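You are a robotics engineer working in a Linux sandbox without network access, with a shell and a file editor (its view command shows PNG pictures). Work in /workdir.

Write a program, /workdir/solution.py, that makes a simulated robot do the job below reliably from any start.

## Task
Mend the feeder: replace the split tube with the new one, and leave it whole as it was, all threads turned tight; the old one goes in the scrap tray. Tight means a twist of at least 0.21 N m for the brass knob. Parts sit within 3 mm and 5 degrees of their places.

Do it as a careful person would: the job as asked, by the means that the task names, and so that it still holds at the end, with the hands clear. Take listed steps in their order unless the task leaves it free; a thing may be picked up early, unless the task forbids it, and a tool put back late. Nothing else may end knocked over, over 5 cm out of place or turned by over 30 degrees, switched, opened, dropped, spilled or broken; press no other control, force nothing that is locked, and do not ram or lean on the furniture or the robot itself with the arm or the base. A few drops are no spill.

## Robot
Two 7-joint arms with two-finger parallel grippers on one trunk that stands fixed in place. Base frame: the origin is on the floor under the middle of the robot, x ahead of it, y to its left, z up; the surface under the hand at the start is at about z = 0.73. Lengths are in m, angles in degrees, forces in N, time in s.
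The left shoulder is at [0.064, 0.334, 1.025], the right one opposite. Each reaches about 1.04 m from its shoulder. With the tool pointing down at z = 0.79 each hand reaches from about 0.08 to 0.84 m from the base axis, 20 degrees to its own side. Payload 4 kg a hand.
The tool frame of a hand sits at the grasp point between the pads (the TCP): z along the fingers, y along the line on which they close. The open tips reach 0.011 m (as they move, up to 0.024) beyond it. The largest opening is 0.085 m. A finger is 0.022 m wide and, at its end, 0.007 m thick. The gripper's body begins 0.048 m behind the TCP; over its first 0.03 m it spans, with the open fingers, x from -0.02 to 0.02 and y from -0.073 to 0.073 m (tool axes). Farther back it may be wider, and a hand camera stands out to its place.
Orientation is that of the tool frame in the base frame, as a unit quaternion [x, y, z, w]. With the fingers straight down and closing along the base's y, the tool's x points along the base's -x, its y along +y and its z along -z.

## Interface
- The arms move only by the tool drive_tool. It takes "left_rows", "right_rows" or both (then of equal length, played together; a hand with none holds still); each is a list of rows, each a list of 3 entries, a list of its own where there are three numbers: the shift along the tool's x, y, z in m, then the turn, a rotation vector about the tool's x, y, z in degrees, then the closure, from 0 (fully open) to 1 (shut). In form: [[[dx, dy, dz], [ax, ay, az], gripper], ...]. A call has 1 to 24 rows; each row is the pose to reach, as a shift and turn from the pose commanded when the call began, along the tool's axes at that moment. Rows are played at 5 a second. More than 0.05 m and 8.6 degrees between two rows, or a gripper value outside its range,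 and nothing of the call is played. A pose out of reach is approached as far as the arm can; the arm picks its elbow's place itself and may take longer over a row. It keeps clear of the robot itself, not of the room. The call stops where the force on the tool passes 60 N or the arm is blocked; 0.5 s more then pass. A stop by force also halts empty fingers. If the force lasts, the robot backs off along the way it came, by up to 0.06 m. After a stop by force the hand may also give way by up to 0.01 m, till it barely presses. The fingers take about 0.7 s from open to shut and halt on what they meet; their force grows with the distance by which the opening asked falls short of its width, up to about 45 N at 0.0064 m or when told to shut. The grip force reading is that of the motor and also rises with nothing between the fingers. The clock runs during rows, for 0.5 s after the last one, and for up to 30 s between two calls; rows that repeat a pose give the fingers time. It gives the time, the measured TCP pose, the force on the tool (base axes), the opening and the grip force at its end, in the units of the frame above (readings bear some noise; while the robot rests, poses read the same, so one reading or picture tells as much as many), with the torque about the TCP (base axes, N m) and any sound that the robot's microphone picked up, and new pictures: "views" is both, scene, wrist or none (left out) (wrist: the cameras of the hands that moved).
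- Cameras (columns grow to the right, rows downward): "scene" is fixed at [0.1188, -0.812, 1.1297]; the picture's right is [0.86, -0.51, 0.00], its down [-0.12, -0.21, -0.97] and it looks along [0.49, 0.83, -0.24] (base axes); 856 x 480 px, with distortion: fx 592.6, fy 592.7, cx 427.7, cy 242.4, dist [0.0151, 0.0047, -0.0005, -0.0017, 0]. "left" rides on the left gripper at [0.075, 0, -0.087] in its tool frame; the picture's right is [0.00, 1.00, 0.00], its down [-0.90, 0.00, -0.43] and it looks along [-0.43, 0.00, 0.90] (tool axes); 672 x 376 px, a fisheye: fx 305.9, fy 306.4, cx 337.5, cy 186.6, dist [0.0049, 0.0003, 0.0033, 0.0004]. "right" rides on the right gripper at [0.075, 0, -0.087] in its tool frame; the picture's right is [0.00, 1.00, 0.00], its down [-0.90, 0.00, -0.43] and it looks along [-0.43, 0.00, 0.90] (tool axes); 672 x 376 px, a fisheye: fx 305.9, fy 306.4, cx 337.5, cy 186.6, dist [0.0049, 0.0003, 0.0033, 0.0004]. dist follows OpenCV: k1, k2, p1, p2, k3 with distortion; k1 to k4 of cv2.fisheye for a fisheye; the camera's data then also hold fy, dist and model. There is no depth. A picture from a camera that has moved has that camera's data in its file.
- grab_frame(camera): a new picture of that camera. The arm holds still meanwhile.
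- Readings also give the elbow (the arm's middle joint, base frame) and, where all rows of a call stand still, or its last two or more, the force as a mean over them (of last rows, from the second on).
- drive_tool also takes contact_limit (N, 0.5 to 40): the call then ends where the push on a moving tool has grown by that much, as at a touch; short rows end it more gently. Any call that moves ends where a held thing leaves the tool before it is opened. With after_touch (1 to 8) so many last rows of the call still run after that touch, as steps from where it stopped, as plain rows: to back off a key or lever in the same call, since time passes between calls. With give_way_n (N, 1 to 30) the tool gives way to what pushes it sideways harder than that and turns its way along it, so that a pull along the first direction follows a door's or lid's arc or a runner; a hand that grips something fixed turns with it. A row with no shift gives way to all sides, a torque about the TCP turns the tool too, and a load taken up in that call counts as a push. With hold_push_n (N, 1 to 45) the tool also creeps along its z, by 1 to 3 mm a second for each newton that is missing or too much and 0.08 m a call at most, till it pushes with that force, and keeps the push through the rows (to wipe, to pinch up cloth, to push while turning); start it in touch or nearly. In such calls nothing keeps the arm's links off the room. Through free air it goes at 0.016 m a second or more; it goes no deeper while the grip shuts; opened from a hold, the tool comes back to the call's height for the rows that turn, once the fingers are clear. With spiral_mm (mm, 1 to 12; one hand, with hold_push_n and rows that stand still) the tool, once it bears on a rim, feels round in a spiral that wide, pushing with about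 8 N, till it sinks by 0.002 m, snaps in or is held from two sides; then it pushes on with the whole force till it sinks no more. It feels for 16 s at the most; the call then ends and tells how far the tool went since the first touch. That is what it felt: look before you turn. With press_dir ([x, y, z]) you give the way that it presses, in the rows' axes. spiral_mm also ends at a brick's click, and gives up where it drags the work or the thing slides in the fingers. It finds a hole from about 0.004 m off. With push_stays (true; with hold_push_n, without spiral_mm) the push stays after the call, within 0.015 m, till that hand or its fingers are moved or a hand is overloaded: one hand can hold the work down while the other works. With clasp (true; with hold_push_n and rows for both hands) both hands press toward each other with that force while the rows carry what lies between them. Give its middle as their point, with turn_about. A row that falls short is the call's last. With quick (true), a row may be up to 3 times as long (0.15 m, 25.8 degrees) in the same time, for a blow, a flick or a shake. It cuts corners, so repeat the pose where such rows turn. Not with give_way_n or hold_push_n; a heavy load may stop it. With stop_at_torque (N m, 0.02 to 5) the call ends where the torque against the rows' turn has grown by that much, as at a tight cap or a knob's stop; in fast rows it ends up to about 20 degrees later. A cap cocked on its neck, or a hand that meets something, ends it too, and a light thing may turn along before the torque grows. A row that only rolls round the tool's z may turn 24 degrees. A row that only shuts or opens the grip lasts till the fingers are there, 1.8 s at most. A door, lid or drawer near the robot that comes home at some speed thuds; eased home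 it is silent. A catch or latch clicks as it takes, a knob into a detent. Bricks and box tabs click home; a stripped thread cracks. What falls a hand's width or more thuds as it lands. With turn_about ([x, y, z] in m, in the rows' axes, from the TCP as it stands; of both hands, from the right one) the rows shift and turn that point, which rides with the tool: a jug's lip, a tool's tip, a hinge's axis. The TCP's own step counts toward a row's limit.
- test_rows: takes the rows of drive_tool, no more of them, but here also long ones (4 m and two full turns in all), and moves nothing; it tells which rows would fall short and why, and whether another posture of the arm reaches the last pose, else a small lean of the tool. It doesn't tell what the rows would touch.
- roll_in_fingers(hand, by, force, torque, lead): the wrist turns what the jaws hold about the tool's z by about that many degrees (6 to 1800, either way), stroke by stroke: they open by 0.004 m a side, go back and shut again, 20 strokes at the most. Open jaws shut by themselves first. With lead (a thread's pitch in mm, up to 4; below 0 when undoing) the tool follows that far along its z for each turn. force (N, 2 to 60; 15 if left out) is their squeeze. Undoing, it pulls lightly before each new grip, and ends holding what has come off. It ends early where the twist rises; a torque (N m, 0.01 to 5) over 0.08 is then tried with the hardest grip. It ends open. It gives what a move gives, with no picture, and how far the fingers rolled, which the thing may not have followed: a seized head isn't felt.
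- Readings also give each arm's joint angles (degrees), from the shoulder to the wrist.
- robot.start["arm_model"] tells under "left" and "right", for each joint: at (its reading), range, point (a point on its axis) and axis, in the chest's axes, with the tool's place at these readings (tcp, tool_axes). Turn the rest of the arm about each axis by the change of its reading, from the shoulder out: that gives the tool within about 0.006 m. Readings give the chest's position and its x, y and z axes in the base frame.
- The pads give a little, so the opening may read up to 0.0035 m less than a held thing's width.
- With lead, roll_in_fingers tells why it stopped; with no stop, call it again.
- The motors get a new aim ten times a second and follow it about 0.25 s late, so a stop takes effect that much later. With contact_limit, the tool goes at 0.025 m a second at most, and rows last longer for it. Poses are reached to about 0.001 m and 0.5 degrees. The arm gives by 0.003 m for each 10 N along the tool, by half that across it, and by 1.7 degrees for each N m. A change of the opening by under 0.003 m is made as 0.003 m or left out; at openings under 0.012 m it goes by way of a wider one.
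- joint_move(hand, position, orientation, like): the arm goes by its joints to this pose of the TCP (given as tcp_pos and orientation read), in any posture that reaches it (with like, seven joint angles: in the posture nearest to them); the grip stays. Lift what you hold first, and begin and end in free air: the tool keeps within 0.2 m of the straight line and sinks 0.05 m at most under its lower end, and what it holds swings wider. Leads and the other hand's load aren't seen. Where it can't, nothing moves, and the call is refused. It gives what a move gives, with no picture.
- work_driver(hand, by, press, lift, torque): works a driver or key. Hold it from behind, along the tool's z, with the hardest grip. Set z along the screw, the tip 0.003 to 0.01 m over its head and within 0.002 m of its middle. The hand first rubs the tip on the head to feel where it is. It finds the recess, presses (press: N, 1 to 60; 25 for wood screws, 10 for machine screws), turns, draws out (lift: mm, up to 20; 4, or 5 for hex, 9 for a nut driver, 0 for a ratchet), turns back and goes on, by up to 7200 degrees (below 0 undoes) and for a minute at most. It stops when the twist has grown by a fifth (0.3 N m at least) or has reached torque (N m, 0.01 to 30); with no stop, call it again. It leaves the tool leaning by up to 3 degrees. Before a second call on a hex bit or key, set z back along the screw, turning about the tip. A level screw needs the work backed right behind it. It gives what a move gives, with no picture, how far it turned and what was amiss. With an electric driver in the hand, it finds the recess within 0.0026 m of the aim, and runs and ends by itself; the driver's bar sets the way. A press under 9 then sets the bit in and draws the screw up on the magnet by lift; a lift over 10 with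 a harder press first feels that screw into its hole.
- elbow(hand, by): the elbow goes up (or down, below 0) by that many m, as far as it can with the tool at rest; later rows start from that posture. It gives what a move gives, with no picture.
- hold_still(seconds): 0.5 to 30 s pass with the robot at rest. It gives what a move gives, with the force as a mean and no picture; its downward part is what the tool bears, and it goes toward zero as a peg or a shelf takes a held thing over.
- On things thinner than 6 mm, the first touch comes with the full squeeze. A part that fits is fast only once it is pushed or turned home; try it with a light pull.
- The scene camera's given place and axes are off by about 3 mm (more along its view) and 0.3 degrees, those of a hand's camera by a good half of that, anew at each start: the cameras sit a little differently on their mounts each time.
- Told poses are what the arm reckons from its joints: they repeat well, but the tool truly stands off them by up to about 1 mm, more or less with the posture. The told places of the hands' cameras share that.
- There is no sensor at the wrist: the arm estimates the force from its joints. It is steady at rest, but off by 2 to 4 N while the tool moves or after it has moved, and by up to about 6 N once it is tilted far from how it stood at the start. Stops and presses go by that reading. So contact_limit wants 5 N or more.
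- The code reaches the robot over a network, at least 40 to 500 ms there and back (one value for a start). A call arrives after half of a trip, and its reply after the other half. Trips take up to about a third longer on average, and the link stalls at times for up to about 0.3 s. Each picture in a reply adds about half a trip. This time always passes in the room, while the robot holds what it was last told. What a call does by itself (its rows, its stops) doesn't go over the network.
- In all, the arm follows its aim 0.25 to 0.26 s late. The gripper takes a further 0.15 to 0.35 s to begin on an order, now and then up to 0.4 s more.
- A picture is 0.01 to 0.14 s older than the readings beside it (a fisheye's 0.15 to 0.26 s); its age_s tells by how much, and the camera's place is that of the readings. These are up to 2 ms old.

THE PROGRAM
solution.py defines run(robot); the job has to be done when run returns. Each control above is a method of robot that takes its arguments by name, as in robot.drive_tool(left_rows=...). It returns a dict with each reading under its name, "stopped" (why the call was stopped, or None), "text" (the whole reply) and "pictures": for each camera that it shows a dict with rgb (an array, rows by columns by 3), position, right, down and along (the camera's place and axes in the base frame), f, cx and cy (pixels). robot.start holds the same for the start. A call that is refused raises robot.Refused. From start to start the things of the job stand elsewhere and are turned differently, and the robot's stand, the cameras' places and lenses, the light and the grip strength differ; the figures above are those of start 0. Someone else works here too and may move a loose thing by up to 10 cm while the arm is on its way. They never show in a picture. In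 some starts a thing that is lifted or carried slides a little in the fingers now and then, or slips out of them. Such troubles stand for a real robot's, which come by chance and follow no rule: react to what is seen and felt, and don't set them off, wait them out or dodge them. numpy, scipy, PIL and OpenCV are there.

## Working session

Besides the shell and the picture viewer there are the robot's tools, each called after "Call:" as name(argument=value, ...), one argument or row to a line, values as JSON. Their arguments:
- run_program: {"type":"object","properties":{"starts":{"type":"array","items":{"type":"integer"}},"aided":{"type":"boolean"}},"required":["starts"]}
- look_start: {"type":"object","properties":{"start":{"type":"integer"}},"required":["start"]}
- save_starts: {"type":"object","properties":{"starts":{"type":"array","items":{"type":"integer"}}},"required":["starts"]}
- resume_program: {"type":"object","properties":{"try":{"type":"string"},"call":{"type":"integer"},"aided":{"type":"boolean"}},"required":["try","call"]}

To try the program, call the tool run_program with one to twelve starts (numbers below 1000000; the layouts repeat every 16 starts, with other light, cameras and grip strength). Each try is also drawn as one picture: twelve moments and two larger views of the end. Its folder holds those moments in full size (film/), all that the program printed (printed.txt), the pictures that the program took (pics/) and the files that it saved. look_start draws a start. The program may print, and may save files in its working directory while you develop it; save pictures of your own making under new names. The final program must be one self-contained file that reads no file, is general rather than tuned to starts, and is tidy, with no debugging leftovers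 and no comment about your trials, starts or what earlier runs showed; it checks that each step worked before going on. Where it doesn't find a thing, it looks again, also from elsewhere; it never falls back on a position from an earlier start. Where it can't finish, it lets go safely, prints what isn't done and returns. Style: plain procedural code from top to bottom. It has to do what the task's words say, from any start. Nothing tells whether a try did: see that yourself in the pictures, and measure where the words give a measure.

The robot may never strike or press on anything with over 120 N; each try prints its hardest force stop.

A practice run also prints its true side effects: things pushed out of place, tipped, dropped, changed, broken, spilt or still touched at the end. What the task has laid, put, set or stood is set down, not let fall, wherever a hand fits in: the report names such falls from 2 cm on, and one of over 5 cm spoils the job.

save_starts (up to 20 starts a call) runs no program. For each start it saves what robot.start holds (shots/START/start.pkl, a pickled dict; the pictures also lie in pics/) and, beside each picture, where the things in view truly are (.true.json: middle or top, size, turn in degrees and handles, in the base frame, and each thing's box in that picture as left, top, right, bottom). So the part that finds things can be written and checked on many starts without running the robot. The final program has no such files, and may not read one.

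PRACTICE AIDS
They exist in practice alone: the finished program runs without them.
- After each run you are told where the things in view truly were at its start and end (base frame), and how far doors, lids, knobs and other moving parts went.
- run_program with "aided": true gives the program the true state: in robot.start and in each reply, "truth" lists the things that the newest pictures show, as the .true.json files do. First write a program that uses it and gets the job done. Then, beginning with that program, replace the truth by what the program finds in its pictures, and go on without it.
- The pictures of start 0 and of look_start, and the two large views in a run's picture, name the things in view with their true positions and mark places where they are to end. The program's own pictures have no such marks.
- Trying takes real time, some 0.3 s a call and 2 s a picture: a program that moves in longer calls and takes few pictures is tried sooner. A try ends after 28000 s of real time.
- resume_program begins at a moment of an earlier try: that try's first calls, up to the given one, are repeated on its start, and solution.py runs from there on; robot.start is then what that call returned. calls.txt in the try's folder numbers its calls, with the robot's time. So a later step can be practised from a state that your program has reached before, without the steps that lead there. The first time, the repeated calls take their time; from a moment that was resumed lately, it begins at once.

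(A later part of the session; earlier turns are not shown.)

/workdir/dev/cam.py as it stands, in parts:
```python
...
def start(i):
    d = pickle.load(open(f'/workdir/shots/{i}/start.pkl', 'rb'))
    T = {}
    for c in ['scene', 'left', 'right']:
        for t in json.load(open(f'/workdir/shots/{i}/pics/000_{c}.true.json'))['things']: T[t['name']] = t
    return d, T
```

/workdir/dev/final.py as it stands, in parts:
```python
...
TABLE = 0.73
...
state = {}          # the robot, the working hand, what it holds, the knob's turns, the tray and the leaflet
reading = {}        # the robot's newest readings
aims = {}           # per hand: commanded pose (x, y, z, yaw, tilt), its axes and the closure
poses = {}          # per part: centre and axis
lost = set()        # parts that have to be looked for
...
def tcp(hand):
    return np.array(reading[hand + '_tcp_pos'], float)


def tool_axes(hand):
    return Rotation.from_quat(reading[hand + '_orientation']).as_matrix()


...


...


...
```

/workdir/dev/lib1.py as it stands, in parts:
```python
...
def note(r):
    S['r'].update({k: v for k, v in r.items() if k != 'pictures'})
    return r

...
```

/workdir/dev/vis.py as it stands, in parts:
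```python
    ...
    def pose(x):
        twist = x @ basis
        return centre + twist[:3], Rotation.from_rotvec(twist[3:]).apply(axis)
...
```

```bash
    return joints[1] < 0 or joints[5] < 0 or abs(joints[2]) > 70 or abs(joints[4]) > 70


def rest(hand):
    try:
        follow(hand, route(hand, rest_pose(hand), 1.0), opening=OPEN)
    except Trouble:
        if tcp(hand)[2] < TRAVEL:
            raise
        unwind(hand)
    if is_wound_up(hand):
        unwind(hand)


def work_with(hand):
    """Only one hand is over the work at a time."""
    if hand != state['hand']:
        rest(state['hand'])
        state['hand'] = hand


def hover(xy, z):
    """Bring the nearer hand over a place, fingers down, as far as it reaches."""
    hand = min(SHOULDER, key=lambda h: apart(xy, SHOULDER[h]))
    work_with(hand)
    reach = np.sqrt(ARM ** 2 - (max(z, TRAVEL) + WRIST - SHOULDER[hand][2]) ** 2)
    near = SHOULDER[hand][:2] + (xy[:2] - SHOULDER[hand][:2]) * min(1, reach / apart(xy, SHOULDER[hand]))
    follow(hand, route(hand, np.r_[near, max(z, relief_round(near, 0.1) + 0.04), easy_yaw(hand, xy), 0], TRAVEL), opening=OPEN)
    return hand


# ---------------------------------------------------------------- pictures

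def project(view, points):
    rays = (np.asarray(points, float) - view['position']) @ view['axes']
    across = np.hypot(rays[..., 0], rays[..., 1]) + 1e-9
    angle = np.arctan2(across, rays[..., 2])
    bent = angle * np.polyval([*view['dist'][::-1], 1], angle ** 2)
    return rays[..., :2] * (bent / across)[..., None] * view['focal'] + view['middle']


def silhouette(view, points):
    """Outline of points in a picture, in sixteenths of a pixel."""
    return cv2.convexHull(np.int32(np.round(16 * project(view, points))))


def mask_of(view, points):
    return cv2.fillConvexPoly(np.zeros(view['seen'].shape, np.uint8), silhouette(view, points), 1, shift=4)


def sample(image, pixels):
    pixels = np.float32(pixels)
    return cv2.remap(np.float32(image), pixels[..., 0], pixels[..., 1], cv2.INTER_LINEAR)


def from_above(view, image, z):
    """A picture's content laid out on the map, as if all of it were at one height."""
    return sample(image, project(view, np.dstack([GRID, np.full(GRID.shape[:2], z)])))


def make_view(hand, picture):
    """Sort a hand camera's pixels by colour, leaving out the fingers and what they hold."""
    place, axes, width = tcp(hand), tool_axes(hand), reading[hand + '_grip_width']
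    rows, columns = np.indices(picture['rgb'].shape[:2])
    view = dict(position=picture['position'] + axes @ state['mount'][hand], tcp=place, tool=axes, dist=list(picture['dist']),
                axes=np.column_stack([picture['right'], picture['down'], picture['along']]),
                focal=np.array([picture['f'], picture['fy']]), middle=np.array([picture['cx'], picture['cy']]),
                seen=np.hypot(columns - picture['cx'], rows - picture['cy']) < 1.07 * picture['f'])
    gap, tip = width / 2, tip_reach(width)
    finger = [(y, z) for y in (gap - 0.001, gap + 0.009) for z in (tip + 0.001, tip - 0.04)]
    link = [(gap - 0.001, tip - 0.04), (gap + 0.014, tip - 0.028), (gap + 0.034, tip - 0.043), (0.07, -0.06), (0.004, -0.06)]
    hidden = [np.array([(x, side * y, z) for x in (-half, half) for y, z in section])
              for side in (-1, 1) for section, half in ((finger, 0.0125), (link, 0.02))]
    if state['held'] and hand == state['hand']:
        hidden.append(surface(state['held']['part'], state['held']['centre'], state['held']['axis'], 0.003))
    for points in hidden:
        view['seen'] &= mask_of(view, place + points @ axes.T) == 0

    rgb = np.log(cv2.GaussianBlur(np.float32(picture['rgb']), (0, 0), 0.7) + 8)
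    colour = np.dstack([rgb[..., 0] - rgb[..., 1], rgb[..., 1] - rgb[..., 2], rgb[..., 1]])
    table = colour[view['seen'] & (abs(colour[..., 0] - 0.12) < 0.12) & (abs(colour[..., 1] - 0.25) < 0.17)
                   & (abs(columns - picture['cx']) < 250)]
    if len(table) > 2000:
        state['white'] = np.median(table[table[:, 2] > np.percentile(table[:, 2], 80) - 0.3], axis=0)
    colour -= state['white']
    weight = np.float32([1, 1, 0.3]) ** 2
    distance = {name: np.sqrt(np.min([(colour - np.float32(shade)) ** 2 @ weight for shade in shades], axis=0))
                for name, shades in PALETTE.items()}
    least = np.min(list(distance.values()), axis=0)
    odds = {name: np.exp((least - distance[name]) / 0.025) for name in PALETTE}
    total = sum(odds.values())
    view.update({name: odds[name] / total * view['seen'] for name in PALETTE}, light=np.exp(colour[..., 2]))
    return view


def look(hand):
    return make_view(hand, call('grab_frame', camera=hand)['pictures'][hand])


def mount_error(views):
    """How far a camera sits off its told place, from the outline of the open fingers in its pictures."""
    view, light = views[0], np.minimum(np.max([view['light'] for view in views], axis=0), 0.9)
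    corners = np.array([(0.011, 0.0495, 0.005), (0.011, 0.0495, 0.011), (0.011, 0.0425, 0.011),
                        (-0.011, 0.0425, 0.011), (-0.011, 0.0425, -0.02)])
    edges = np.linspace(corners[:-1], corners[1:], 10, axis=1)[:, 1:-1]

    def contrast(shift, depths):
        total = 0.0
        for side in (-1, 1):
            pixels = project(view, view['tcp'] + (edges * [1, side, 1] - shift) @ view['tool'].T)
            along = pixels[:, -1:] - pixels[:, :1]
            out = side * along[..., ::-1] * [-1, 1] / np.linalg.norm(along, axis=-1, keepdims=True)
            total += sum(np.mean(sample(light, pixels + d * out) - sample(light, pixels - d * out)) for d in depths)
        return total

    shift = max(0.002 * np.mgrid[-3:4, -3:4, -3:4].reshape(3, -1).T, key=lambda s: contrast(s, (2, 5)))
    for depths in ((1, 2, 3, 5), (0.7, 1.5)):
        shift = climb(lambda s: contrast(s, depths), shift, 0.001)
    return shift - [0.0009, 0.0002, 0.002]      # the fingers' rounded edges look set back by this much


# ---------------------------------------------------------------- fitting a part to pictures

def climb(score, start, step):
    simplex = start + step * np.vstack([np.zeros(len(start)), np.eye(len(start))])
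    options = dict(initial_simplex=simplex, xatol=5e-5, fatol=np.inf, maxfev=80 * len(start))
    return minimize(lambda x: -score(x), start, method='Nelder-Mead', options=options).x


def standing_parts():
    held = state['held'] and state['held']['part']
    return [part for part in poses if part not in lost and part != held]


def clues_to(part, views):
    """Per view, the pixels that speak for and against a part, without those that other parts account for."""
    clues = []
    for view in views:
        colours = {name: view[name].copy() for name in PARTS[part]['colours']}
        seen = np.float32(view['seen'])
        for other in set(standing_parts()) - {part, 'dish'}:
            covered = mask_of(view, surface(other, *poses[other], 0.003))
            for name in PARTS[other]['colours']:
                if name in colours or part == 'dish':
                    seen = np.maximum(seen - covered * view[name], 0)
                if name in colours:
                    colours[name] *= 1 - covered
        own = sum(colours.values())
        clues.append(dict(view=view, seen=seen, own=own, main=colours[PARTS[part]['colours'][0]],
                          vote=1.3 * own - 0.3 * seen - 0.7 * (view['table'] + view['paper'])))
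    return clues


def sum_within(image, outline):
    low = np.maximum(outline.min(axis=(0, 1)) // 16, 0)
    high = np.maximum(outline.max(axis=(0, 1)) // 16 + 2, 0)
    window = image[low[1]:high[1], low[0]:high[0]]
    if window.size == 0:
        return 0.0
    mask = cv2.fillConvexPoly(np.zeros(window.shape, np.uint8), outline - 16 * low, 1, shift=4)
    return float(np.sum(window, where=mask > 0))


def count(part, clues, what, centre, axis, grow=0.0):
    """Sum of one kind of clue over a part's outline. The new tube's rim is as pale as the table and is left out."""
    total, points = 0.0, surface(part, centre, axis, grow)
    for clue in clues:
        view = clue['view']
        total += sum_within(clue[what], silhouette(view, points))
        if part == 'new tube':
            end = centre + axis * height(part) / 2 * np.sign(axis @ (view['position'] - centre))
            bore, rim = (sum_within(clue[what], silhouette(view, revolved([(r, 0)], end, axis))) for r in (0.024, 0.028))
            total += bore - rim
    return total


def likeness(part, clues, centre, axis):
    """Near 1 where the part's colours fill its outline and end there."""
    own, own_wide, seen, seen_wide = (count(part, clues, what, centre, axis, grow)
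                                      for what in ('own', 'seen') for grow in (0, 0.008))
    return own / (seen + 30) - (own_wide - own) / (seen_wide - seen + 30)


def fit(part, clues, centre, axis, shifts=(X, Y), turns=()):
    """Shift and turn a part till its outline fits best. Gives its centre, its axis and the votes for it."""
    moves = np.array([np.r_[shift, 0, 0, 0] for shift in shifts] + [np.r_[0, 0, 0, 1700 * turn] for turn in turns])

    def moved(amounts):
        change = amounts @ moves
        return centre + change[:3], turned(1, change[3:]) @ axis

    def votes(amounts):
        return count(part, clues, 'vote', *moved(amounts))

    best = climb(votes, climb(votes, np.zeros(len(moves)), 0.005), 0.0015)
    return *moved(best), votes(best)


def turns_open_to(axis):
    return [UP] if abs(axis[2]) < 0.999 else []


def best_pose(part, clues, xy):
    """How a part lies: standing, upside down, on its side or, where that fits clearly better, raised or leaning."""
    lean = 143 if part == 'roof' else 90
    axes = [UP, -UP] + [turned(heading, UP) @ turned(lean, Y) @ UP for heading in range(0, 360, 45)]
    level = sorted((fit(part, clues, resting(part, xy, axis), axis, turns=turns_open_to(axis)) for axis in axes),
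                   key=lambda found: -found[2])[:4]
    best = level[0]
    raised = [fit(part, clues, centre, axis, (X, Y, UP), turns_open_to(axis)) for centre, axis, _ in level]
    leaning = [fit(part, clues, centre, axis, (X, Y, UP), np.linalg.svd([axis])[2][1:]) for centre, axis, _ in raised]
    for freer in (raised, leaning):
        for centre, axis, votes in sorted(freer, key=lambda found: -found[2])[:1]:
            if votes > best[2] + 0.03 * abs(best[2]):
                best = centre, axis, votes
    return best[:2]


def band_brightness(views, centre, axis):
    """How much paler a tube is where its band should be than just above and below."""
    steps = np.arange(-0.012, 0.0121, 0.001)
    rings = revolved([(0.028, BAND - 0.05 + step) for step in steps], centre, axis).reshape(len(steps), -1, 3)
    outward = rings[0] - rings[0].mean(axis=0)
    profile, points = np.zeros(len(steps)), 1
    for view in views:
        rays = view['position'] - rings[len(steps) // 2]
        pixels = project(view, rings)
        facing = (np.sum(rays * outward, axis=1) > 0.15 * 0.028 * np.linalg.norm(rays, axis=1)) & (sample(view['seen'], pixels).min(axis=0) > 0.9)
        profile += sample(view['light'], pixels)[:, facing].sum(axis=1)
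        points += facing.sum()
    return (profile[6:-6].max() - np.median(profile)) / points


# ---------------------------------------------------------------- where things are

def cells(points):
    index = np.round((np.asarray(points)[..., :2] - GRID[0, 0]) / CELL).astype(int)
    return tuple(np.moveaxis(np.clip(index, 0, np.array(GRID.shape[:2]) - 1), -1, 0))


def depth_in_tray(xy):
    """How far a place lies within the tray's walls."""
    centre, axes, half = state['tray']
    return (half - abs((xy[..., :2] - centre) @ axes)).min(axis=-1)


def relief(without=None):
    """Height of everything known, over the map."""
    heights = state['leaflet'].copy()
    if state['tray']:
        heights[abs(depth_in_tray(GRID)) < 0.005] = TABLE + TRAY_RIM
    for part in set(standing_parts()) - {without}:
        points = solid(part, *poses[part])
        np.maximum.at(heights, cells(points), points[:, 2])
    return heights


def widened(heights, margin):
    size = 2 * round(margin / CELL) + 1
    return cv2.dilate(heights, cv2.getStructuringElement(cv2.MORPH_ELLIPSE, (size, size)))


def relief_round(xy, distance):
    return relief()[apart(GRID, xy) < distance].max(initial=TABLE)


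def whereabouts(part):
    centre, axis = poses[part]
    dish = poses['dish'][0]
    foot = surface(part, centre, axis)[:, 2].min() - TABLE
    if axis[2] > 0.997 and np.linalg.norm(centre - seated(part, dish)) < 0.005:
        return 'rod'
    if depth_in_tray(centre) > 0:
        return 'tray' if foot < TRAY_FLOOR + 0.008 and depth_in_tray(surface(part, centre, axis)).min() > -0.02 else 'astray'
    return 'table' if axis[2] > 0.999 and foot < 0.004 and apart(centre, dish) > 0.09 else 'astray'


def on_rod():
    return [part for part in poses if part not in lost - {'dish'} and part != 'dish'
            and not (state['held'] and state['held']['part'] == part) and whereabouts(part) == 'rod']


def move_feeder(xy):
    for part in on_rod() + ['dish']:
        poses[part] = seated(part, xy), UP


def widest_of_feeder():
    return 'roof' if 'roof' in on_rod() else 'dish'


def check_feeder(view):
    """Measure the feeder's place anew. Tells how far off it was."""
    part = widest_of_feeder()
    clues = clues_to(part, [view])
    centre, axis, _ = fit(part, clues, *poses[part])
    if likeness(part, clues, centre, axis) < LIKENESS:
        lost.add('dish')
        raise Trouble('the feeder is not where it was')
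    error = apart(centre, poses[part][0])
    move_feeder(centre)
    return error


def check(part, view):
    """Measure a part's place anew. Tells how far off it was."""
    before = poses[part][0]
    mounted = whereabouts(part) == 'rod'
    if mounted:
        check_feeder(view)
    clues = clues_to(part, [view])
    centre, axis, _ = fit(part, clues, *poses[part], turns=turns_open_to(poses[part][1]))
    if likeness(part, clues, centre, axis) < LIKENESS or (mounted and apart(centre, poses[part][0]) > 0.005):
        lost.add(part)
        raise Trouble(f'the {part} is not where it should be')
    if not mounted:
        poses[part] = centre, axis
    return apart(poses[part][0], before)


def notice_changes(views):
    """A part is lost where bare table shows in its place."""
    for part in standing_parts():
        for view in views:
            mask = mask_of(view, surface(part, *poses[part])) > 0
            if mask.sum() > 60 and view['table'][mask].mean() > 0.6:
                lost.add(part)
    if lost:
        raise Trouble('something has been moved: ' + ', '.join(sorted(lost)))


def likely_places(part, views, z, near):
    """Places where a patch of the part's colour and size shows, the likeliest first."""
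    clues = clues_to(part, views)
    found, seen = (sum(from_above(clue['view'], clue[what], z) for clue in clues) for what in ('main', 'seen'))
    share = found / np.maximum(seen, 1) * (state['leaflet'] < TABLE + 0.01)
    inner, outer = (2 * int(factor * radius(part) / CELL) + 1 for factor in (0.8, 2.5))
    score = cv2.blur(share, (inner, inner)) - cv2.blur(share, (outer, outer))
    score[np.all([apart(GRID, shoulder) > 0.9 for shoulder in SHOULDER.values()], axis=0)] = 0
    places = []
    while score.max() > 0.12 and len(places) < 3:
        places.append(GRID.reshape(-1, 2)[np.argmax(score / (1 + 3 * apart(GRID, near)))])
        score[apart(GRID, places[-1]) < 2 * radius(part) + 0.03] = 0
    return places


def overviews():
    """Pictures of the whole table, from new places each time."""
    for x, y, tilt in ((0.55, 0.38, 25), (0.42, 0.3, 10), (0.62, 0.1, 25), (0.42, 0.55, 10)):
        views = []
        for hand in SHOULDER:
            work_with(hand)
            follow(hand, route(hand, np.r_[x, y * SIDE[hand], 1.15, 180, tilt], TRAVEL), opening=OPEN)
            views.append(look(hand))
        yield views


def find_feeder():
    part = widest_of_feeder()
    for views in overviews():
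        for xy in likely_places(part, views, TABLE + PARTS[part]['seat'] + 0.012, poses['dish'][0]):
            move_feeder(xy)
            try:
                while check_feeder(look(hover(poses['dish'][0], 0.99))) > 0.01:
                    pass
            except Trouble:
                continue
            lost.discard('dish')
            return
    raise Unfinished('the feeder was not found')


def find_tray():
    for views in overviews():
        for view in sorted(views, key=lambda view: -view['red'].sum()):
            red = np.uint8(from_above(view, view['red'], TABLE + 0.7 * TRAY_RIM) > 0.5)
            patches = cv2.findContours(cv2.morphologyEx(red, cv2.MORPH_OPEN, np.ones((2, 2))), cv2.RETR_EXTERNAL, cv2.CHAIN_APPROX_NONE)[0]
            for patch in patches:
                corners = GRID[0, 0] + CELL * cv2.boxPoints(cv2.minAreaRect(patch))[:, ::-1]
                sides = np.diff(corners[:3], axis=0)
                lengths = np.linalg.norm(sides, axis=1)
                if 0.11 < lengths.min() and 0.14 < lengths.max() < 0.2:
                    state['tray'] = corners.mean(axis=0), sides.T / lengths, lengths / 2 - 0.003
                    return
    raise Unfinished('the scrap tray was not found')


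def find_leaflet(views):
    """The leaflet leans back from the near edge of the paper that shows."""
    paper = np.uint8(np.any([from_above(view, view['paper'], TABLE) > 0.5 for view in views], axis=0) & (GRID[..., 0] > 0.6))
    _, labels, sizes, _ = cv2.connectedComponentsWithStats(cv2.morphologyEx(paper, cv2.MORPH_OPEN, np.ones((2, 2))))
    paper = (labels > 0) & (sizes[labels, cv2.CC_STAT_AREA] * CELL ** 2 > 0.005)
    behind = CELL * np.cumsum(np.maximum.accumulate(paper, axis=0), axis=0)
    state['leaflet'] = TABLE + np.minimum(2.2 * behind, 0.27)


def examine(part, xy):
    """Look at a place from three sides. Tells whether the part is there."""
    hand = hover(xy, TABLE + 0.06 + 0.8 * max(height(part), 2 * radius(part)))
    views = []
    for aside in (0, 100, -100):
        move(hand, yaw=easy_yaw(hand, xy) + aside, roll=True)
        views.append(look(hand))
    clues = clues_to(part, views)
    for place in likely_places(part, views, TABLE + height(part) / 2, xy)[:1]:
        centre, axis = best_pose(part, clues, place)
        if likeness(part, clues, centre, axis) > LIKENESS:
            if 'tube' in part and axis[2] < 0:
                axis = -axis
            if part == 'new tube':
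                doubt = 0.05 if axis[2] > 0.7 else 0.0
                if band_brightness(views, centre, -axis) > band_brightness(views, centre, axis) + doubt:
                    axis = -axis
            poses[part] = centre, axis
            lost.discard(part)
            return True
    return False


def find_on_rod(part):
    """Tells whether a part has ended up in its seat on the feeder."""
    stack = on_rod()
    if any(PARTS[other]['seat'] >= PARTS[part]['seat'] for other in stack):
        return False
    seat = seated(part, poses['dish'][0])
    clues = clues_to(part, [look(hover(seat, TRAVEL))])
    centre, axis, _ = fit(part, clues, seat, UP, (X, Y, UP))
    if likeness(part, clues, centre, axis) < LIKENESS or apart(centre, seat) > 0.005 or abs(centre[2] - seat[2]) > 0.008:
        return False
    poses[part] = seat, UP
    lost.discard(part)
    return True


def find(part):
    if find_on_rod(part):
        return
    for views in overviews():
        for xy in likely_places(part, views, TABLE + height(part) / 2, poses[part][0]):
            if examine(part, xy):
                return
    raise Unfinished(f'the {part} was not found')


# ---------------------------------------------------------------- planning

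def crowding(points, maps):
    """A price for coming near to things, and a high one for running into them."""
    where = cells(points)
    depths = [(heights[where] - points[:, 2]).max() for heights in maps]
    return sum(price for price, depth in zip((200, 30, 8), depths) if depth > 0) + 5000 * max(depths[0], 0)


def maps_without(part):
    heights = relief(part)
    return [widened(heights, margin) for margin in (0.004, 0.01, 0.02)]


def grasp_place(part, yaw, tilt, later_tilt):
    """Where the hand takes a part so that the tips stay above its underside, now and when it is set down."""
    spec, (centre, axis) = PARTS[part], poses[part]
    axes, tip = attitude(yaw, tilt), tip_reach(spec['width'])
    hold = height(part) - spec['hold'] if 'tube' in part and axis[2] < -0.5 else spec['hold']
    place = centre + (hold - height(part) / 2) * axis + (spec['past'] - tip) * axes[:, 2]
    corners = np.array([(x, 0, tip) for x in (-0.011, 0.011)]) @ axes.T
    for up in (UP, axes @ attitude(yaw, later_tilt)[2]):
        place += up * max(0, (surface(part, centre, axis) @ up).min() + 0.0025 - ((place + corners) @ up).min())
    return np.r_[place, yaw, tilt]


def goal_place(goal):
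    return state['tray'][0] if goal == 'tray' else poses['dish'][0]


def grasps(part, goal):
    """Ways to take a part, the best first: hand, pose, tilt for setting down, and whether it can go to its goal so."""
    spec, (centre, axis) = PARTS[part], poses[part]
    lean, heading = np.degrees([np.arccos(np.clip(axis[2], -1, 1)), np.arctan2(axis[1], axis[0])])
    maps, body, found = maps_without(part), hand_points(spec['opening']), []
    fixed_tilt = part == 'roof' or whereabouts(part) == 'rod'
    for hand in SHOULDER:
        easy = easy_yaw(hand, centre)
        if turns_open_to(axis):
            ways = [(easy + (heading + flip - easy + 180) % 360 - 180, sign) for flip, sign in ((180, 1), (0, -1))]
        else:
            ways = [(easy + aside, sign) for aside in range(-140, 141, 10) for sign in ((1, -1) if lean > 90 else (1,))]
        for yaw, sign in ways:
            for left_lying in ([False] if lean < 45 or fixed_tilt else [False, True]):
                swing = sign * (lean - 90 * left_lying)
                for later in ([spec['tilt']] if fixed_tilt else range(-30, 71, 10)):
                    if not -33 <= later - swing <= 73:
                        continue
                    pose = grasp_place(part, yaw, later - swing, later)
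                    if stretch_of_arm(hand, np.r_[pose[:2], TRAVEL, pose[3:]]) > ARM:
                        continue
                    arrival = np.r_[goal_place(goal)[:2], TRAVEL, easy_yaw(hand, goal_place(goal), later), later]
                    if goal == 'rod':
                        direct = later == spec['tilt'] and not left_lying and stretch_of_arm(hand, arrival) < ARM
                    else:
                        direct = stretch_of_arm(hand, arrival) < ARM if goal == 'tray' else not left_lying
                    price = (40 * (not direct) + 60 * (left_lying and not direct) + 2 * (hand != state['hand'])
                             + 0.1 * abs(yaw - easy_yaw(hand, centre, pose[4])) + 0.01 * (pose[4] - 15) ** 2 + 0.01 * (later - 15) ** 2
                             + 0.5 * abs(later - (0 if left_lying else spec['tilt'])) * (abs(swing) < 45)
                             + 60 * max(apart(centre, SHOULDER[hand]), apart(arrival, SHOULDER[hand]))
                             + crowding(pose[:3] + body @ attitude(*pose[3:]).T, maps))
                    found.append((price, hand, pose, later, direct))
    return [way[1:] for way in sorted(found, key=lambda way: way[0])]


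def free_spots(hand, part):
    """Bare places near the feeder, off the tubes' ways and well inside the table, the best first."""
    dish = poses['dish'][0]
    room = CELL * cv2.distanceTransform(np.uint8(relief() < TABLE + 0.001), cv2.DIST_L2, 5)[::5, ::5].ravel()
    spots = GRID[::5, ::5].reshape(-1, 2)
    needed = max(radius(part) + 0.03, 0.065, height(part))
    price = (apart(spots, dish) + 1.5 * np.maximum(0.52 - spots[:, 0], 0) + 2 * np.maximum(apart(spots, SHOULDER[hand]) - 0.58, 0)
             + 5 * np.maximum(needed + 0.015 - room, 0))
    for tube, end in (('split tube', state['tray'][0]), ('new tube', poses['new tube'][0][:2])):
        if 'new tube' not in on_rod() and tube != part:
            price += 0.15 * (apart(spots[:, None], np.linspace(dish[:2], end, 12)).min(axis=1) < radius(part) + 0.04)
    usable = (room > needed) & (spots[:, 0] > 0.39) & (spots[:, 0] < 0.73) & (abs(spots[:, 1]) < 0.46)
    return spots[usable][np.argsort(price[usable])][:24:2]


def set_downs(hand, goal):
    """Poses in which the hand can set its part down, the best first."""
    held = state['held']
    part, tilt = held['part'], held['tilt']
    load = solid(part, held['centre'], held['axis'])
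    body = np.vstack([hand_points(PARTS[part]['opening'])] + ([] if goal == 'rod' else [load + 0.003 * attitude(0, tilt)[2]]))
    lying = (attitude(0, tilt) @ held['axis'])[2] < 0.5
    maps, found = maps_without(part), []
    for rank, xy in enumerate(free_spots(hand, part) if goal == 'table' else [goal_place(goal)]):
        for aside in range(-90, 91, 15):
            yaw = easy_yaw(hand, xy, 60 if lying and goal == 'table' else tilt) + aside
            axes = attitude(yaw, tilt)
            if goal == 'rod':
                centre = seated(part, xy)
            else:
                centre = resting(part, xy, axes @ held['axis'], TABLE + TRAY_FLOOR * (goal == 'tray'))
            pose = np.r_[centre - axes @ held['centre'], yaw, tilt]
            if stretch_of_arm(hand, pose) < ARM:
                found.append((rank + 0.2 * abs(aside) + crowding(pose[:3] + body @ axes.T, maps), pose))
    return [pose for _, pose in sorted(found, key=lambda way: way[0])]


def carrying_height(hand, target):
    """The lowest height at which the hand and its part pass over everything on the way."""
    held = state['held']
    body = np.vstack([hand_points(PARTS[held['part']]['width']), solid(held['part'], held['centre'], held['axis'])])
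    heights, needed = widened(relief(), 0.025), []
    for pose in np.linspace(aims[hand]['pose'], target, 25):
        points = pose[:3] * [1, 1, 0] + body @ attitude(*pose[3:]).T
        needed.append((np.maximum(heights[cells(points)], TABLE + 0.02) - points[:, 2]).max())
    return max(needed) + 0.014


# ---------------------------------------------------------------- handling

def reach_for(part, goal):
    """Put the open fingers round a part. Gives the tilt for setting it down and whether it can go to its goal."""
    for hand, pose, later, direct in grasps(part, goal)[:12]:
        work_with(hand)
        if can_follow(hand, route(hand, pose, TRAVEL)):
            break
    else:
        raise Trouble(f'the {part} is out of reach')
    above = surface(part, *poses[part])[:, 2].max() + 0.035
    follow(hand, route(hand, pose, TRAVEL)[:2], opening=OPEN)
    for z in (None, above):
        move(hand, pose[:2], z=z)
        heading = np.arctan2(*poses[part][1][1::-1])
        view = look(hand)
        if check(part, view) > 0.015:
            raise Trouble(f'the {part} has been moved')
        if turns_open_to(poses[part][1]):
            pose[3] += (np.degrees(np.arctan2(*poses[part][1][1::-1]) - heading) + 180) % 360 - 180
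        pose = grasp_place(part, *pose[3:], later)
    notice_changes([view] + [look(other) for other in SHOULDER if other != hand])
    move(hand, pose[:2], yaw=pose[3], opening=PARTS[part]['opening'])
    settle(hand)
    if lower(hand, pose[2]) and tcp(hand)[2] > pose[2] + 0.004:
        lost.add(part)
        raise Trouble(f'the fingers met something on their way to the {part}')
    settle(hand)
    return later, direct


def shut_on(hand, part):
    move(hand, opening=0)
    if abs(reading[hand + '_grip_width'] - PARTS[part]['width']) > 0.004:
        lost.add(part)
        raise Trouble(f'the fingers did not close on the {part}')


def turn_knob(hand, yaw, **options):
    """Turn the knob in the fingers till the hand has this yaw, following the thread. Tells whether it got stiff."""
    before = aims[hand]['pose'].copy()
    stiff = move(hand, z=before[2] + PITCH * (yaw - before[3]) / 360, yaw=yaw, roll=True, **options)
    state['undone'] = min(THREAD, state['undone'] + aims[hand]['pose'][3] - before[3])
    poses['knob'] = seated('knob', poses['dish'][0]), UP
    return stiff


def grip_anew(hand, yaw):
    move(hand, opening=PARTS['knob']['opening'])
    move(hand, yaw=yaw, roll=True)
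    shut_on(hand, 'knob')


def knob_is_free(hand):
    """A light pull: the hand follows only if the knob is off its thread."""
    z, before = aims[hand]['pose'][2], tcp(hand)[2]
    move(hand, z=z + 0.004)
    free = tcp(hand)[2] - before > 0.0018
    move(hand, z=z)
    return free


def unscrew(hand):
    middle = easy_yaw(hand, tcp(hand))
    for _ in range(12):
        grip_anew(hand, middle - STROKE / 2)
        turn_knob(hand, middle + STROKE / 2)
        if state['undone'] > THREAD - STROKE and knob_is_free(hand):
            state['undone'] = THREAD
            return
    raise Unfinished('the knob does not come off')


def pick(part, goal):
    """Take a part in the fingers. Tells whether it can go straight to its goal."""
    later, direct = reach_for(part, goal)
    hand = state['hand']
    if part == 'knob' and whereabouts(part) == 'rod':
        unscrew(hand)
    else:
        shut_on(hand, part)
    centre, axis = poses[part]
    axes = attitude(*aims[hand]['pose'][3:])
    state['held'] = dict(part=part, tilt=later, centre=(centre - tcp(hand)) @ axes * [1, 0, 1], axis=axis @ axes)
    if move(hand, z=tcp(hand)[2] + 0.012, step=0.004, contact_limit=10):
        lower(hand, tcp(hand)[2] - 0.012)
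        state['held'] = None
        lost.add(part)
        raise Trouble(f'the {part} is stuck')
    return direct


def push_over_rod(hand, part, pose):
    """Lower a part into its seat; where it bears on something before, feel round for the way in."""
    for width in (5, 8, 8):
        if not lower(hand, pose[2] - 0.008):
            lost.add('dish')
            raise Trouble(f'the {part} found no seat')
        if tcp(hand)[2] < pose[2] + 0.003:
            return
        rows = rows_along(hand, [aims[hand]['pose']] * 2, roll=True)
        reply = call('drive_tool', **{hand + '_rows': rows}, hold_push_n=8, spiral_mm=width, press_dir=(-aims[hand]['axes'][2]).tolist())
        adopt_measured_pose(hand)
        if grip_is_lost(hand):
            raise Trouble(f'the {part} slipped out of the fingers')
        if tcp(hand)[2] < pose[2] + (0.012 if 'two sides' in (reply['stopped'] or '') else 0.003):
            return
        move(hand, z=tcp(hand)[2] + 0.005)
        if 'two sides' not in (reply['stopped'] or ''):
            move(hand, np.r_[pose[:2], aims[hand]['pose'][2], pose[3:]])
    raise Trouble(f'the {part} does not go over the rod')


def put(goal):
    """Carry the part in the fingers to its goal, set it down there and see that it stands."""
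    hand, held = state['hand'], state['held']
    part = held['part']
    for pose in set_downs(hand, goal)[:15]:
        waypoints = route(hand, pose, carrying_height(hand, pose))
        if can_follow(hand, waypoints):
            break
    else:
        raise Trouble(f'there is no way to set the {part} down')
    follow(hand, waypoints[:2], step=0.025)
    if goal == 'rod':
        if PARTS[part]['tilt'] == 0 and part != 'roof':
            before = poses['dish'][0]
            check_feeder(look(hand))
            pose[:3] += poses['dish'][0] - before
            move(hand, pose[:2])
        settle(hand)
        push_over_rod(hand, part, pose)
        if part == 'knob':
            turn_knob(hand, easy_yaw(hand, pose) - STROKE / 2, stop_at_torque=0.2)
            if knob_is_free(hand):
                state['undone'] = THREAD
                raise Trouble('the knob has not caught the thread')
        poses[part] = seated(part, poses['dish'][0]), UP
    else:
        if not lower(hand, pose[2] - 0.015) or tcp(hand)[2] > pose[2] + 0.02:
            state['leaflet'][apart(GRID, pose) < 0.03] = TABLE + 0.1 * (goal == 'table')
            raise Trouble(f'the {part} did not come to rest on the {goal}')
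        axes = attitude(*pose[3:])
        axis = axes @ held['axis']
        poses[part] = pose[:3] + axes @ held['centre'], UP if axis[2] > 0.9 else axis
    state['held'] = None
    let_go(hand, PARTS[part]['opening'])
    check(part, look(hand))
    if abs(pose[4]) > 10 or is_wound_up(hand):
        rest(hand)


def let_go(hand, opening):
    move(hand, opening=opening)
    move(hand, z=max(TRAVEL, aims[hand]['pose'][2]), step=0.025)
    move(hand, opening=OPEN)


def recover(trouble):
    """Get the hand clear after a step that went wrong. A part that is still held stays in the fingers."""
    print('Trying again:', trouble)
    hand = state['hand']
    if grip_is_lost(hand):
        part = state['held']['part']
        state['held'] = None
        poses[part] = tcp(hand), UP
        lost.add(part)
        call('hold_still', seconds=3)
    if not state['held']:
        let_go(hand, min(OPEN, max(0.046, reading[hand + '_grip_width'] + 0.017)))
        if is_wound_up(hand) or 'reach' in str(trouble) or 'short' in str(trouble):
            rest(hand)


def persist(task, step, *arguments):
    """Repeat a step till it tells that it is done, finding lost things and putting trouble right on the way."""
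    trouble = None
    for _ in range(16):
        try:
            if trouble:
                recover(trouble)
                trouble = None
            if state['held']:
                put('table')
            if 'dish' in lost:
                find_feeder()
            for part in sorted(lost):
                find(part)
            if step(*arguments):
                return
        except Trouble as problem:
            trouble = problem
    raise Unfinished(f'could not {task}')


def carry_toward(part, goal):
    """One carry toward a part's goal. Tells whether it was there already."""
    if whereabouts(part) == goal:
        return True
    put(goal if pick(part, goal) else 'table')
    return False


def bring(part, goal):
    persist(f'bring the {part} to the {goal}', carry_toward, part, goal)


def tighten():
    """Run the knob down its thread and tighten it. Tells whether it is tight."""
    if whereabouts('knob') != 'rod':
        return carry_toward('knob', 'rod')
    reach_for('knob', 'rod')
    hand = state['hand']
    middle = easy_yaw(hand, tcp(hand))
    while state['undone'] > 90:
        grip_anew(hand, middle + STROKE / 2)
        if turn_knob(hand, middle + STROKE / 2 - min(STROKE, state['undone'] - 60), stop_at_torque=0.2):
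            break
    grip_anew(hand, middle + 60)
    reply = call('roll_in_fingers', hand=hand, by=720, force=40, torque=0.35, lead=1000 * PITCH)
    adopt_measured_pose(hand)
    state['undone'] = max(0, state['undone'] - reply['fingers rolled'])
    poses['knob'] = seated('knob', poses['dish'][0]), UP
    let_go(hand, PARTS['knob']['opening'])
    check('knob', look(hand))
    return 'torque asked for' in reply['text']


def begin(robot):
    """Bring both hands to rest, and learn where their cameras sit and where the tray and the leaflet are."""
    state.update(robot=robot, hand='left', held=None, undone=0, tray=None, mount={hand: np.zeros(3) for hand in SHOULDER},
                 white=np.float32([0.12, 0.25, 5.2]), leaflet=np.full(GRID.shape[:2], TABLE))
    reading.update(robot.start)
    views = {hand: [make_view(hand, robot.start['pictures'][hand])] for hand in SHOULDER}
    for hand in sorted(SHOULDER, key=lambda h: -abs(tcp(h)[1])):
        aims[hand] = dict(closure=0.0)
        unwind(hand)
    for hand in SHOULDER:
        for ahead in (0.1, 0):
            move(hand, rest_pose(hand) + ahead * np.array([1, 0, -0.5, 0, 100]))
            views[hand].append(look(hand))
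        state['mount'][hand] = mount_error(views[hand])
    find_leaflet([view for hand in SHOULDER for view in views[hand][1:]])
    find_tray()
    middle = GRID.mean(axis=(0, 1))
    poses.clear()
    poses.update({part: (seated(part, middle), UP) for part in PARTS})
    poses['new tube'] = resting('new tube', middle, UP), UP
    lost.clear()
    lost.update(['dish', 'new tube'])


def stop_safely():
    """Set down whatever is still held, and take the hands away."""
    hand = state['hand']
    try:
        if state['held'] and not grip_is_lost(hand):
            lower(hand, TABLE)
        state['held'] = None
        let_go(hand, OPEN)
        rest(hand)
    except Trouble as trouble:
        print('The hand could not be taken away:', trouble)


def run(robot):
    try:
        begin(robot)
        for part in ('knob', 'roof', 'collar'):
            bring(part, 'table')
        bring('split tube', 'tray')
        for part in ('new tube', 'collar', 'roof', 'knob'):
            bring(part, 'rod')
        persist('tighten the knob', tighten)
        rest(state['hand'])
        print('The feeder is mended and the split tube is in the scrap tray.')
    except (Trouble, Unfinished) as reason:
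        print('Not done:', reason)
        stop_safely()
E
wc dev/final.py; python3 -c "import sys; sys.path.insert(0,'dev'); import final"
```

```text
 1105  5877 48700 dev/final.py
```

```bash
cd /workdir; df -h . | tail -1; ls runs/017_start20/pics | head -8; head -12 runs/017_start20/calls.txt | cut -c1-150
python3 - <<'E'
s=open('dev/final.py').read()
s=s.replace("""            if mask.sum() > 60 and view['table'][mask].mean() > 0.6:
                lost.add(part)
""","""            if mask.sum() > 60 and view['table'][mask].mean() > 0.6:
                lost.add('dish' if whereabouts(part) == 'rod' else part)
""")
s=s.replace("""needed.append((np.maximum(heights[cells(points)], TABLE + 0.02) - points[:, 2]).max())""","""needed.append((np.maximum(heights[cells(points)], TABLE + (0.18 if lost else 0.02)) - points[:, 2]).max())""")
open('dev/final.py','w').write(s)
E
cat > dev/tail.py <<'E'


# ======================================================= development wrappers
import pickle, copy, time as _time, traceback
_N = {'knob': 'brass knob', 'collar': 'wooden collar', 'roof': 'copper roof', 'dish': 'feeder dish', 'new tube': 'new tube', 'split tube': 'split tube'}
_D = dict(n=0, T={}, log=[], looks=[], states={}, like=None, lastheld=None)
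def _log(*a):
    _D['log'].append(f"{_D['n']:3d} {reading.get('time', 0):6.1f} " + ' '.join(str(np.round(x, 3).tolist()) if isinstance(x, (np.ndarray, float)) else str(x) for x in a))
def _true(part):
    t = _D['T'].get(_N[part])
    if not t: return None
    c = np.array(t['centre'])
    if part == 'dish': c[2] = 0.7425
    return c
def _err(part):
    c = _true(part)
    return '' if c is None else f"err {((poses[part][0] - c) * 1000).round(1).tolist()} tilt {_D['T'][_N[part]]['tilt']}"
_call = call
def call(control, **kw):
    r = _call(control, **kw)
    _D['n'] += 1
    for t in r.get('truth', []):
        old = _D['T'].get(t['name']); _D['T'][t['name']] = t
        held = state['held'] and _N[state['held']['part']]
        if old and 'centre' in t and t['name'] != held and np.linalg.norm(np.array(t['centre']) - old['centre']) > 0.004:
            _log('MOVED', t['name'], old['centre'], t['centre'], t['tilt'])
    x = [l[:150] for l in r['text'].split('\n') if not l.startswith(('left_', 'right_', 'chest', 'time', 'taken', 'every row')) and 'joints allow' not in l]
    if x: _log('  !', control, [l.replace('; the commanded pose is now the measured one', '') for l in x], tcp(state['hand']))
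    if control == 'grab_frame':
        h = kw['camera']
        _D['looks'].append(dict(n=_D['n'], hand=h, pic={k: v for k, v in r['pictures'][h].items() if k != 'rgb'}, reading={k: v for k, v in reading.items() if k.startswith(('left_', 'right_', 'time'))},
                                T=dict(_D['T']), poses=dict(poses), lost=set(lost), state=copy.deepcopy({k: v for k, v in state.items() if k not in ('robot', 'leaflet')})))
    return r
_likeness = likeness
def likeness(*a):
    _D['like'] = _likeness(*a)
    return _D['like']
def _wrap(name, note):
    f = globals()[name]
    def g(*a, **k):
        t0 = _time.process_time()
        try:
            r = f(*a, **k)
        except (Trouble, Unfinished) as e:
            _log(name, 'RAISED', e, 'like', _D['like']); raise
        _log(name, *note(r, *a), f'cpu {_time.process_time() - t0:.1f}' if _time.process_time() - t0 > 3 else '')
        return r
    globals()[name] = g
def _inhand():
    h, held = state['hand'], state['held']
    c = _true(held['part'])
    return '' if c is None else f"in hand err {((held['centre'] - (c - tcp(h)) @ tool_axes(h)) * 1000).round(1).tolist()} tilt {_D['T'][_N[held['part']]]['tilt']}"
_wrap('check', lambda r, part, v: (part, 'shift', round(r * 1000, 1), 'like', _D['like'], _err(part), whereabouts(part)))
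_wrap('check_feeder', lambda r, v: (widest_of_feeder(), 'shift', round(r * 1000, 1), 'like', _D['like'], _err('dish')))
_wrap('examine', lambda r, part, xy: (part, xy, r, 'like', _D['like'], *poses[part], _err(part), whereabouts(part)))
_wrap('find_on_rod', lambda r, part: (part, r, 'like', _D['like']))
_wrap('find_tray', lambda r: (state['tray'][0], state['tray'][2], _D['T'].get('feeder scrap', {}).get('top')))
_wrap('mount_error', lambda r, v: (r * 1000,))
_wrap('pick', lambda r, part, goal: (part, goal, r, state['hand'], aims[state['hand']]['pose'], 'later', state['held']['tilt'], _inhand(), reading[state['hand'] + '_joint angles']))
_wrap('push_over_rod', lambda r, hand, part, pose: (part, 'dz', round((tcp(hand)[2] - pose[2]) * 1000, 1), _inhand()))
_wrap('let_go', lambda r, hand, o: (hand, aims[hand]['pose'], reading[hand + '_joint angles']))
_wrap('recover', lambda r, t: (t,))
_wrap('unwind', lambda r, h: (h,))
_wrap('tighten', lambda r: (r, 'undone', float(state['undone'])))
_run = run
def run(robot):
    _D['T'] = {t['name']: t for t in robot.start.get('truth', [])}
    try:
        _run(robot)
    except Exception:
        print(traceback.format_exc()[-900:])
    finally:
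        print('time', round(reading['time']), 'calls', _D['n'], 'spirals', sum('first touch' in l for l in _D['log']))
        open('log.txt', 'w').write('\n'.join(_D['log']) + '\n')
        pickle.dump(dict(looks=_D['looks'], leaflet=state['leaflet']), open('looks.pkl', 'wb'))
E
cat dev/final.py dev/tail.py > solution.py; python3 -c "import solution"
```

```text
/dev/vda        252G  2.9G   79G   4% /
000_left.json
000_left.png
000_right.json
000_right.png
000_scene.json
000_scene.png
005_left.json
005_left.png
1 7.5 s joint_move
2 15.1 s joint_move
3 15.1 s grab_frame
4 15.2 s grab_frame
5 17.5 s drive_tool
6 17.6 s grab_frame
7 18.4 s drive_tool
8 18.4 s grab_frame
9 20.9 s drive_tool
10 20.9 s grab_frame
11 25.6 s drive_tool
12 25.6 s grab_frame
```

Call:
run_program(
  starts=[0,4],
  aided=true,
)

```text
start 0: the program ran to its end; ended at 768 s after 445 calls; force stops 0; side effects: none; picture: runs/021_start0/film.png
truly, at the start (base frame, m): feeder dish middle [0.581, -0.167, 0.819], turned -157.0 degrees; new tube middle [0.538, -0.373, 0.78], turned 92.0 degrees; copper roof middle [0.581, -0.167, 0.875], turned -157.0 degrees; brass knob middle [0.581, -0.167, 0.909], turned -157.0 degrees; split tube middle [0.581, -0.167, 0.79], turned -157.0 degrees; feeder scrap top [0.63, 0.2, 0.734], turned -90.0 degrees
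truly, at the end (base frame, m): feeder dish middle [0.578, -0.167, 0.819], turned -155.0 degrees; new tube middle [0.579, -0.168, 0.79], turned 114.0 degrees; copper roof middle [0.578, -0.167, 0.875], turned -143.0 degrees; brass knob middle [0.578, -0.167, 0.909], turned -162.0 degrees; split tube middle [0.638, 0.208, 0.784], turned -146.0 degrees; feeder scrap top [0.63, 0.2, 0.734], turned -90.0 degrees
Trying again: the right hand fell short
Trying again: the right hand fell short
Trying again: the right hand fell short
Trying again: the right hand fell short
Trying again: the right hand fell short
Trying again: the right hand fell short
Trying again: the right hand fell short
Trying again: the right hand fell short
Trying again: the knob is out of reach
The feeder is mended and the split tube is in the scrap tray.
time 768 calls 445 spirals 3

start 4: the program ran to its end; ended at 706 s after 390 calls; force stops 0; side effects: none; picture: runs/021_start4/film.png
truly, at the start (base frame, m): feeder dish middle [0.615, -0.08, 0.819], turned -164.0 degrees; new tube middle [0.794, -0.117, 0.78], turned 178.0 degrees; copper roof middle [0.615, -0.08, 0.875], turned -164.0 degrees; brass knob middle [0.615, -0.08, 0.909], turned -164.0 degrees; split tube middle [0.615, -0.08, 0.79], turned -164.0 degrees; feeder scrap top [0.73, 0.3, 0.734], turned -90.0 degrees
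truly, at the end (base frame, m): feeder dish middle [0.617, -0.079, 0.819], turned -162.0 degrees; new tube middle [0.617, -0.08, 0.79], turned -145.0 degrees; copper roof middle [0.617, -0.078, 0.875], turned -153.0 degrees; brass knob middle [0.617, -0.079, 0.909], turned 160.0 degrees; split tube middle [0.736, 0.305, 0.784], turned -135.0 degrees; feeder scrap top [0.73, 0.3, 0.734], turned -90.0 degrees
Trying again: the split tube is not where it should be
Trying again: the split tube did not come to rest on the tray
The feeder is mended and the split tube is in the scrap tray.
time 706 calls 390 spirals 2
```

```bash
cd /workdir; cut -c1-230 runs/021_start0/log.txt | awk 'NR<=48'
```

```text
  1    8.8 unwind right 
  2   16.0 unwind left 
  6   18.5 mount_error [2.186, -0.56, -2.795] 
 10   21.2 mount_error [-0.097, 0.457, -1.271] 
 12   21.2 find_tray [0.64, 0.206] [0.079, 0.061] [0.63, 0.2, 0.734] 
 16   24.3 check_feeder roof shift 16.0 like 0.88 err [-0.3, -0.7, -0.0] tilt 0 
 18   25.2 check_feeder roof shift 1.4 like 0.886 err [-1.6, -1.2, -0.0] tilt 0 
 18   25.2 find_on_rod new tube False like 0.886 
 30   38.7 examine new tube [0.536, -0.372] True like 0.864 [0.536, -0.374, 0.78] [0.0, 0.0, 1.0] err [-2.1, -0.9, 0.0] tilt 0 table 
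 35   46.4 check_feeder roof shift 0.5 like 0.878 err [-1.5, -1.7, -0.0] tilt 0 
 35   46.4 check knob shift 0.5 like 0.799 err [-1.5, -1.7, 0.5] tilt 0 rod 
 37   47.3 check_feeder roof shift 0.0 like 0.878 err [-1.5, -1.7, -0.0] tilt 0 
 37   47.3 check knob shift 0.0 like 0.789 err [-1.5, -1.7, 0.5] tilt 0 rod 
 76  153.2 MOVED brass knob [0.581, -0.168, 0.917] [0.581, -0.168, 0.921] 0
 78  155.1 pick knob table True right [0.58, -0.169, 0.943, 342.789, 0.0] later 0 in hand err [0.7, -0.1, 1.1] tilt 0 [-13.6, 55.3, -72.1, 72.5, 51.4, 85.9, 111.1] 
 84  169.9   ! drive_tool ["stopped in row 13 (right hand): the force on the tool changed by as much as was asked; the commanded pose now lies on the row's line, as far along as "] [0.52, -0.02, 0.756]
 87  174.9 let_go right [0.52, -0.02, 0.96, 214.551, -0.075] [13.3, 43.6, -42.6, 68.7, 28.3, 77.9, -18.7] 
 88  174.9 check knob shift 3.2 like 0.773 err [-1.7, -1.7, 0.5] tilt 0 table 
 92  177.4 check_feeder roof shift 0.7 like 0.959 err [-1.0, -1.1, -0.0] tilt 0 
 92  177.4 check roof shift 0.7 like 0.959 err [-1.0, -1.1, 0.0] tilt 0 rod 
 94  178.5 check_feeder roof shift 0.8 like 0.95 err [-0.9, -1.9, -0.0] tilt 0 
 94  178.5 check roof shift 0.8 like 0.95 err [-0.9, -1.9, 0.0] tilt 0 rod 
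100  185.5 pick roof table True right [0.579, -0.17, 0.918, 197.781, 0.0] later 0 in hand err [-1.3, -0.2, 0.2] tilt 0 [-2.9, 43.3, -37.8, 76.0, 26.4, 69.4, -18.1] 
106  198.9   ! drive_tool ["stopped in row 13 (right hand): the force on the tool changed by as much as was asked; the commanded pose now lies on the row's line, as far along as "] [0.681, -0.34, 0.782]
109  203.9 let_go right [0.681, -0.34, 0.96, 179.541, 0.459] [-12.9, 51.1, -33.1, 48.9, 25.0, 85.4, -11.9] 
110  203.9 check roof shift 1.3 like 0.977 err [-1.8, -0.4, 0.0] tilt 0 table 
114  207.9 check_feeder dish shift 0.5 like 0.822 err [-1.2, -2.4, -0.0] tilt 0 
114  207.9 check collar shift 0.5 like 0.89 err [-1.2, -2.4, 0.0] tilt 0 rod 
116  209.1 check_feeder dish shift 2.3 like 0.85 err [-2.8, -0.7, -0.0] tilt 0 
116  209.1 check collar shift 2.3 like 0.955 err [-2.8, -0.7, 0.0] tilt 0 rod 
125  218.7 pick collar table True right [0.577, -0.169, 0.876, 197.669, 0.0] later 0 in hand err [-2.9, -0.0, 0.3] tilt 0 [-2.0, 45.7, -35.7, 79.1, 27.4, 64.2, -19.7] 
131  232.1   ! drive_tool ["stopped in row 13 (right hand): the force on the tool changed by as much as was asked; the commanded pose now lies on the row's line, as far along as "] [0.46, -0.28, 0.761]
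134  236.8 let_go right [0.46, -0.28, 0.96, 188.023, -0.555] [-21.6, 23.1, -39.9, 100.4, 16.8, 63.0, -15.9] 
135  236.8 check collar shift 2.7 like 0.8 err [-0.5, -1.0, 0.0] tilt 0 table 
141  244.3 check_feeder dish shift 7.1 like 0.887 err [4.2, -1.3, -0.0] tilt 0 
141  244.3 check split tube shift 7.1 like 0.751 err [4.2, -1.3, 0.0] tilt 0 rod 
143  245.6 check_feeder dish shift 0.2 like 0.889 err [4.4, -1.4, -0.0] tilt 0 
143  245.6 check split tube shift 0.2 like 0.767 err [4.4, -1.4, 0.0] tilt 0 rod 
151  255.2 pick split tube tray True left [0.584, -0.169, 0.84, 115.59, 40.0] later 40 in hand err [2.3, -1.0, 2.2] tilt 1 [20.9, 52.8, -27.0, 84.7, 3.0, 10.5, 30.3] 
157  271.0   ! drive_tool ["stopped in row 13 (left hand): the force on the tool changed by as much as was asked; the commanded pose now lies on the row's line, as far along as t"] [0.64, 0.205, 0.822]
160  275.3 let_go left [0.64, 0.205, 0.96, 125.508, 40.128] [-34.1, 39.9, -47.8, 95.3, -6.9, 30.1, 60.0] 
161  275.3 check split tube shift 5.4 like 0.626 err [2.0, 3.4, 0.0] tilt 0 tray 
167  282.3 check new tube shift 0.6 like 0.718 err [-1.6, -0.8, 0.0] tilt 0 table 
169  283.6 check new tube shift 1.3 like 0.786 err [-2.0, -2.0, 0.0] tilt 0 table 
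179  295.0 pick new tube rod True right [0.536, -0.375, 0.827, 225.165, 40.0] later 40 in hand err [-2.2, -0.4, -2.3] tilt 0 [-64.1, 53.3, -53.6, 117.6, 10.1, 11.2, 65.4] 
184  308.0   ! drive_tool ["stopped in row 17 (right hand): the force on the tool changed by as much as was asked; the commanded pose now lies on the row's line, as far along as "] [0.584, -0.169, 0.836]
185  310.8   ! drive_tool ['the right tool went since the first touch: [-0.001, -0.0014, -0.0059]', 'stopped in row 2 (right hand): it sank and bears again, or is held from two sides'] [0.581, -0.171, 0.826]
185  310.8 push_over_rod new tube dz 0.6 in hand err [-1.9, 0.1, -2.4] tilt 1 
```

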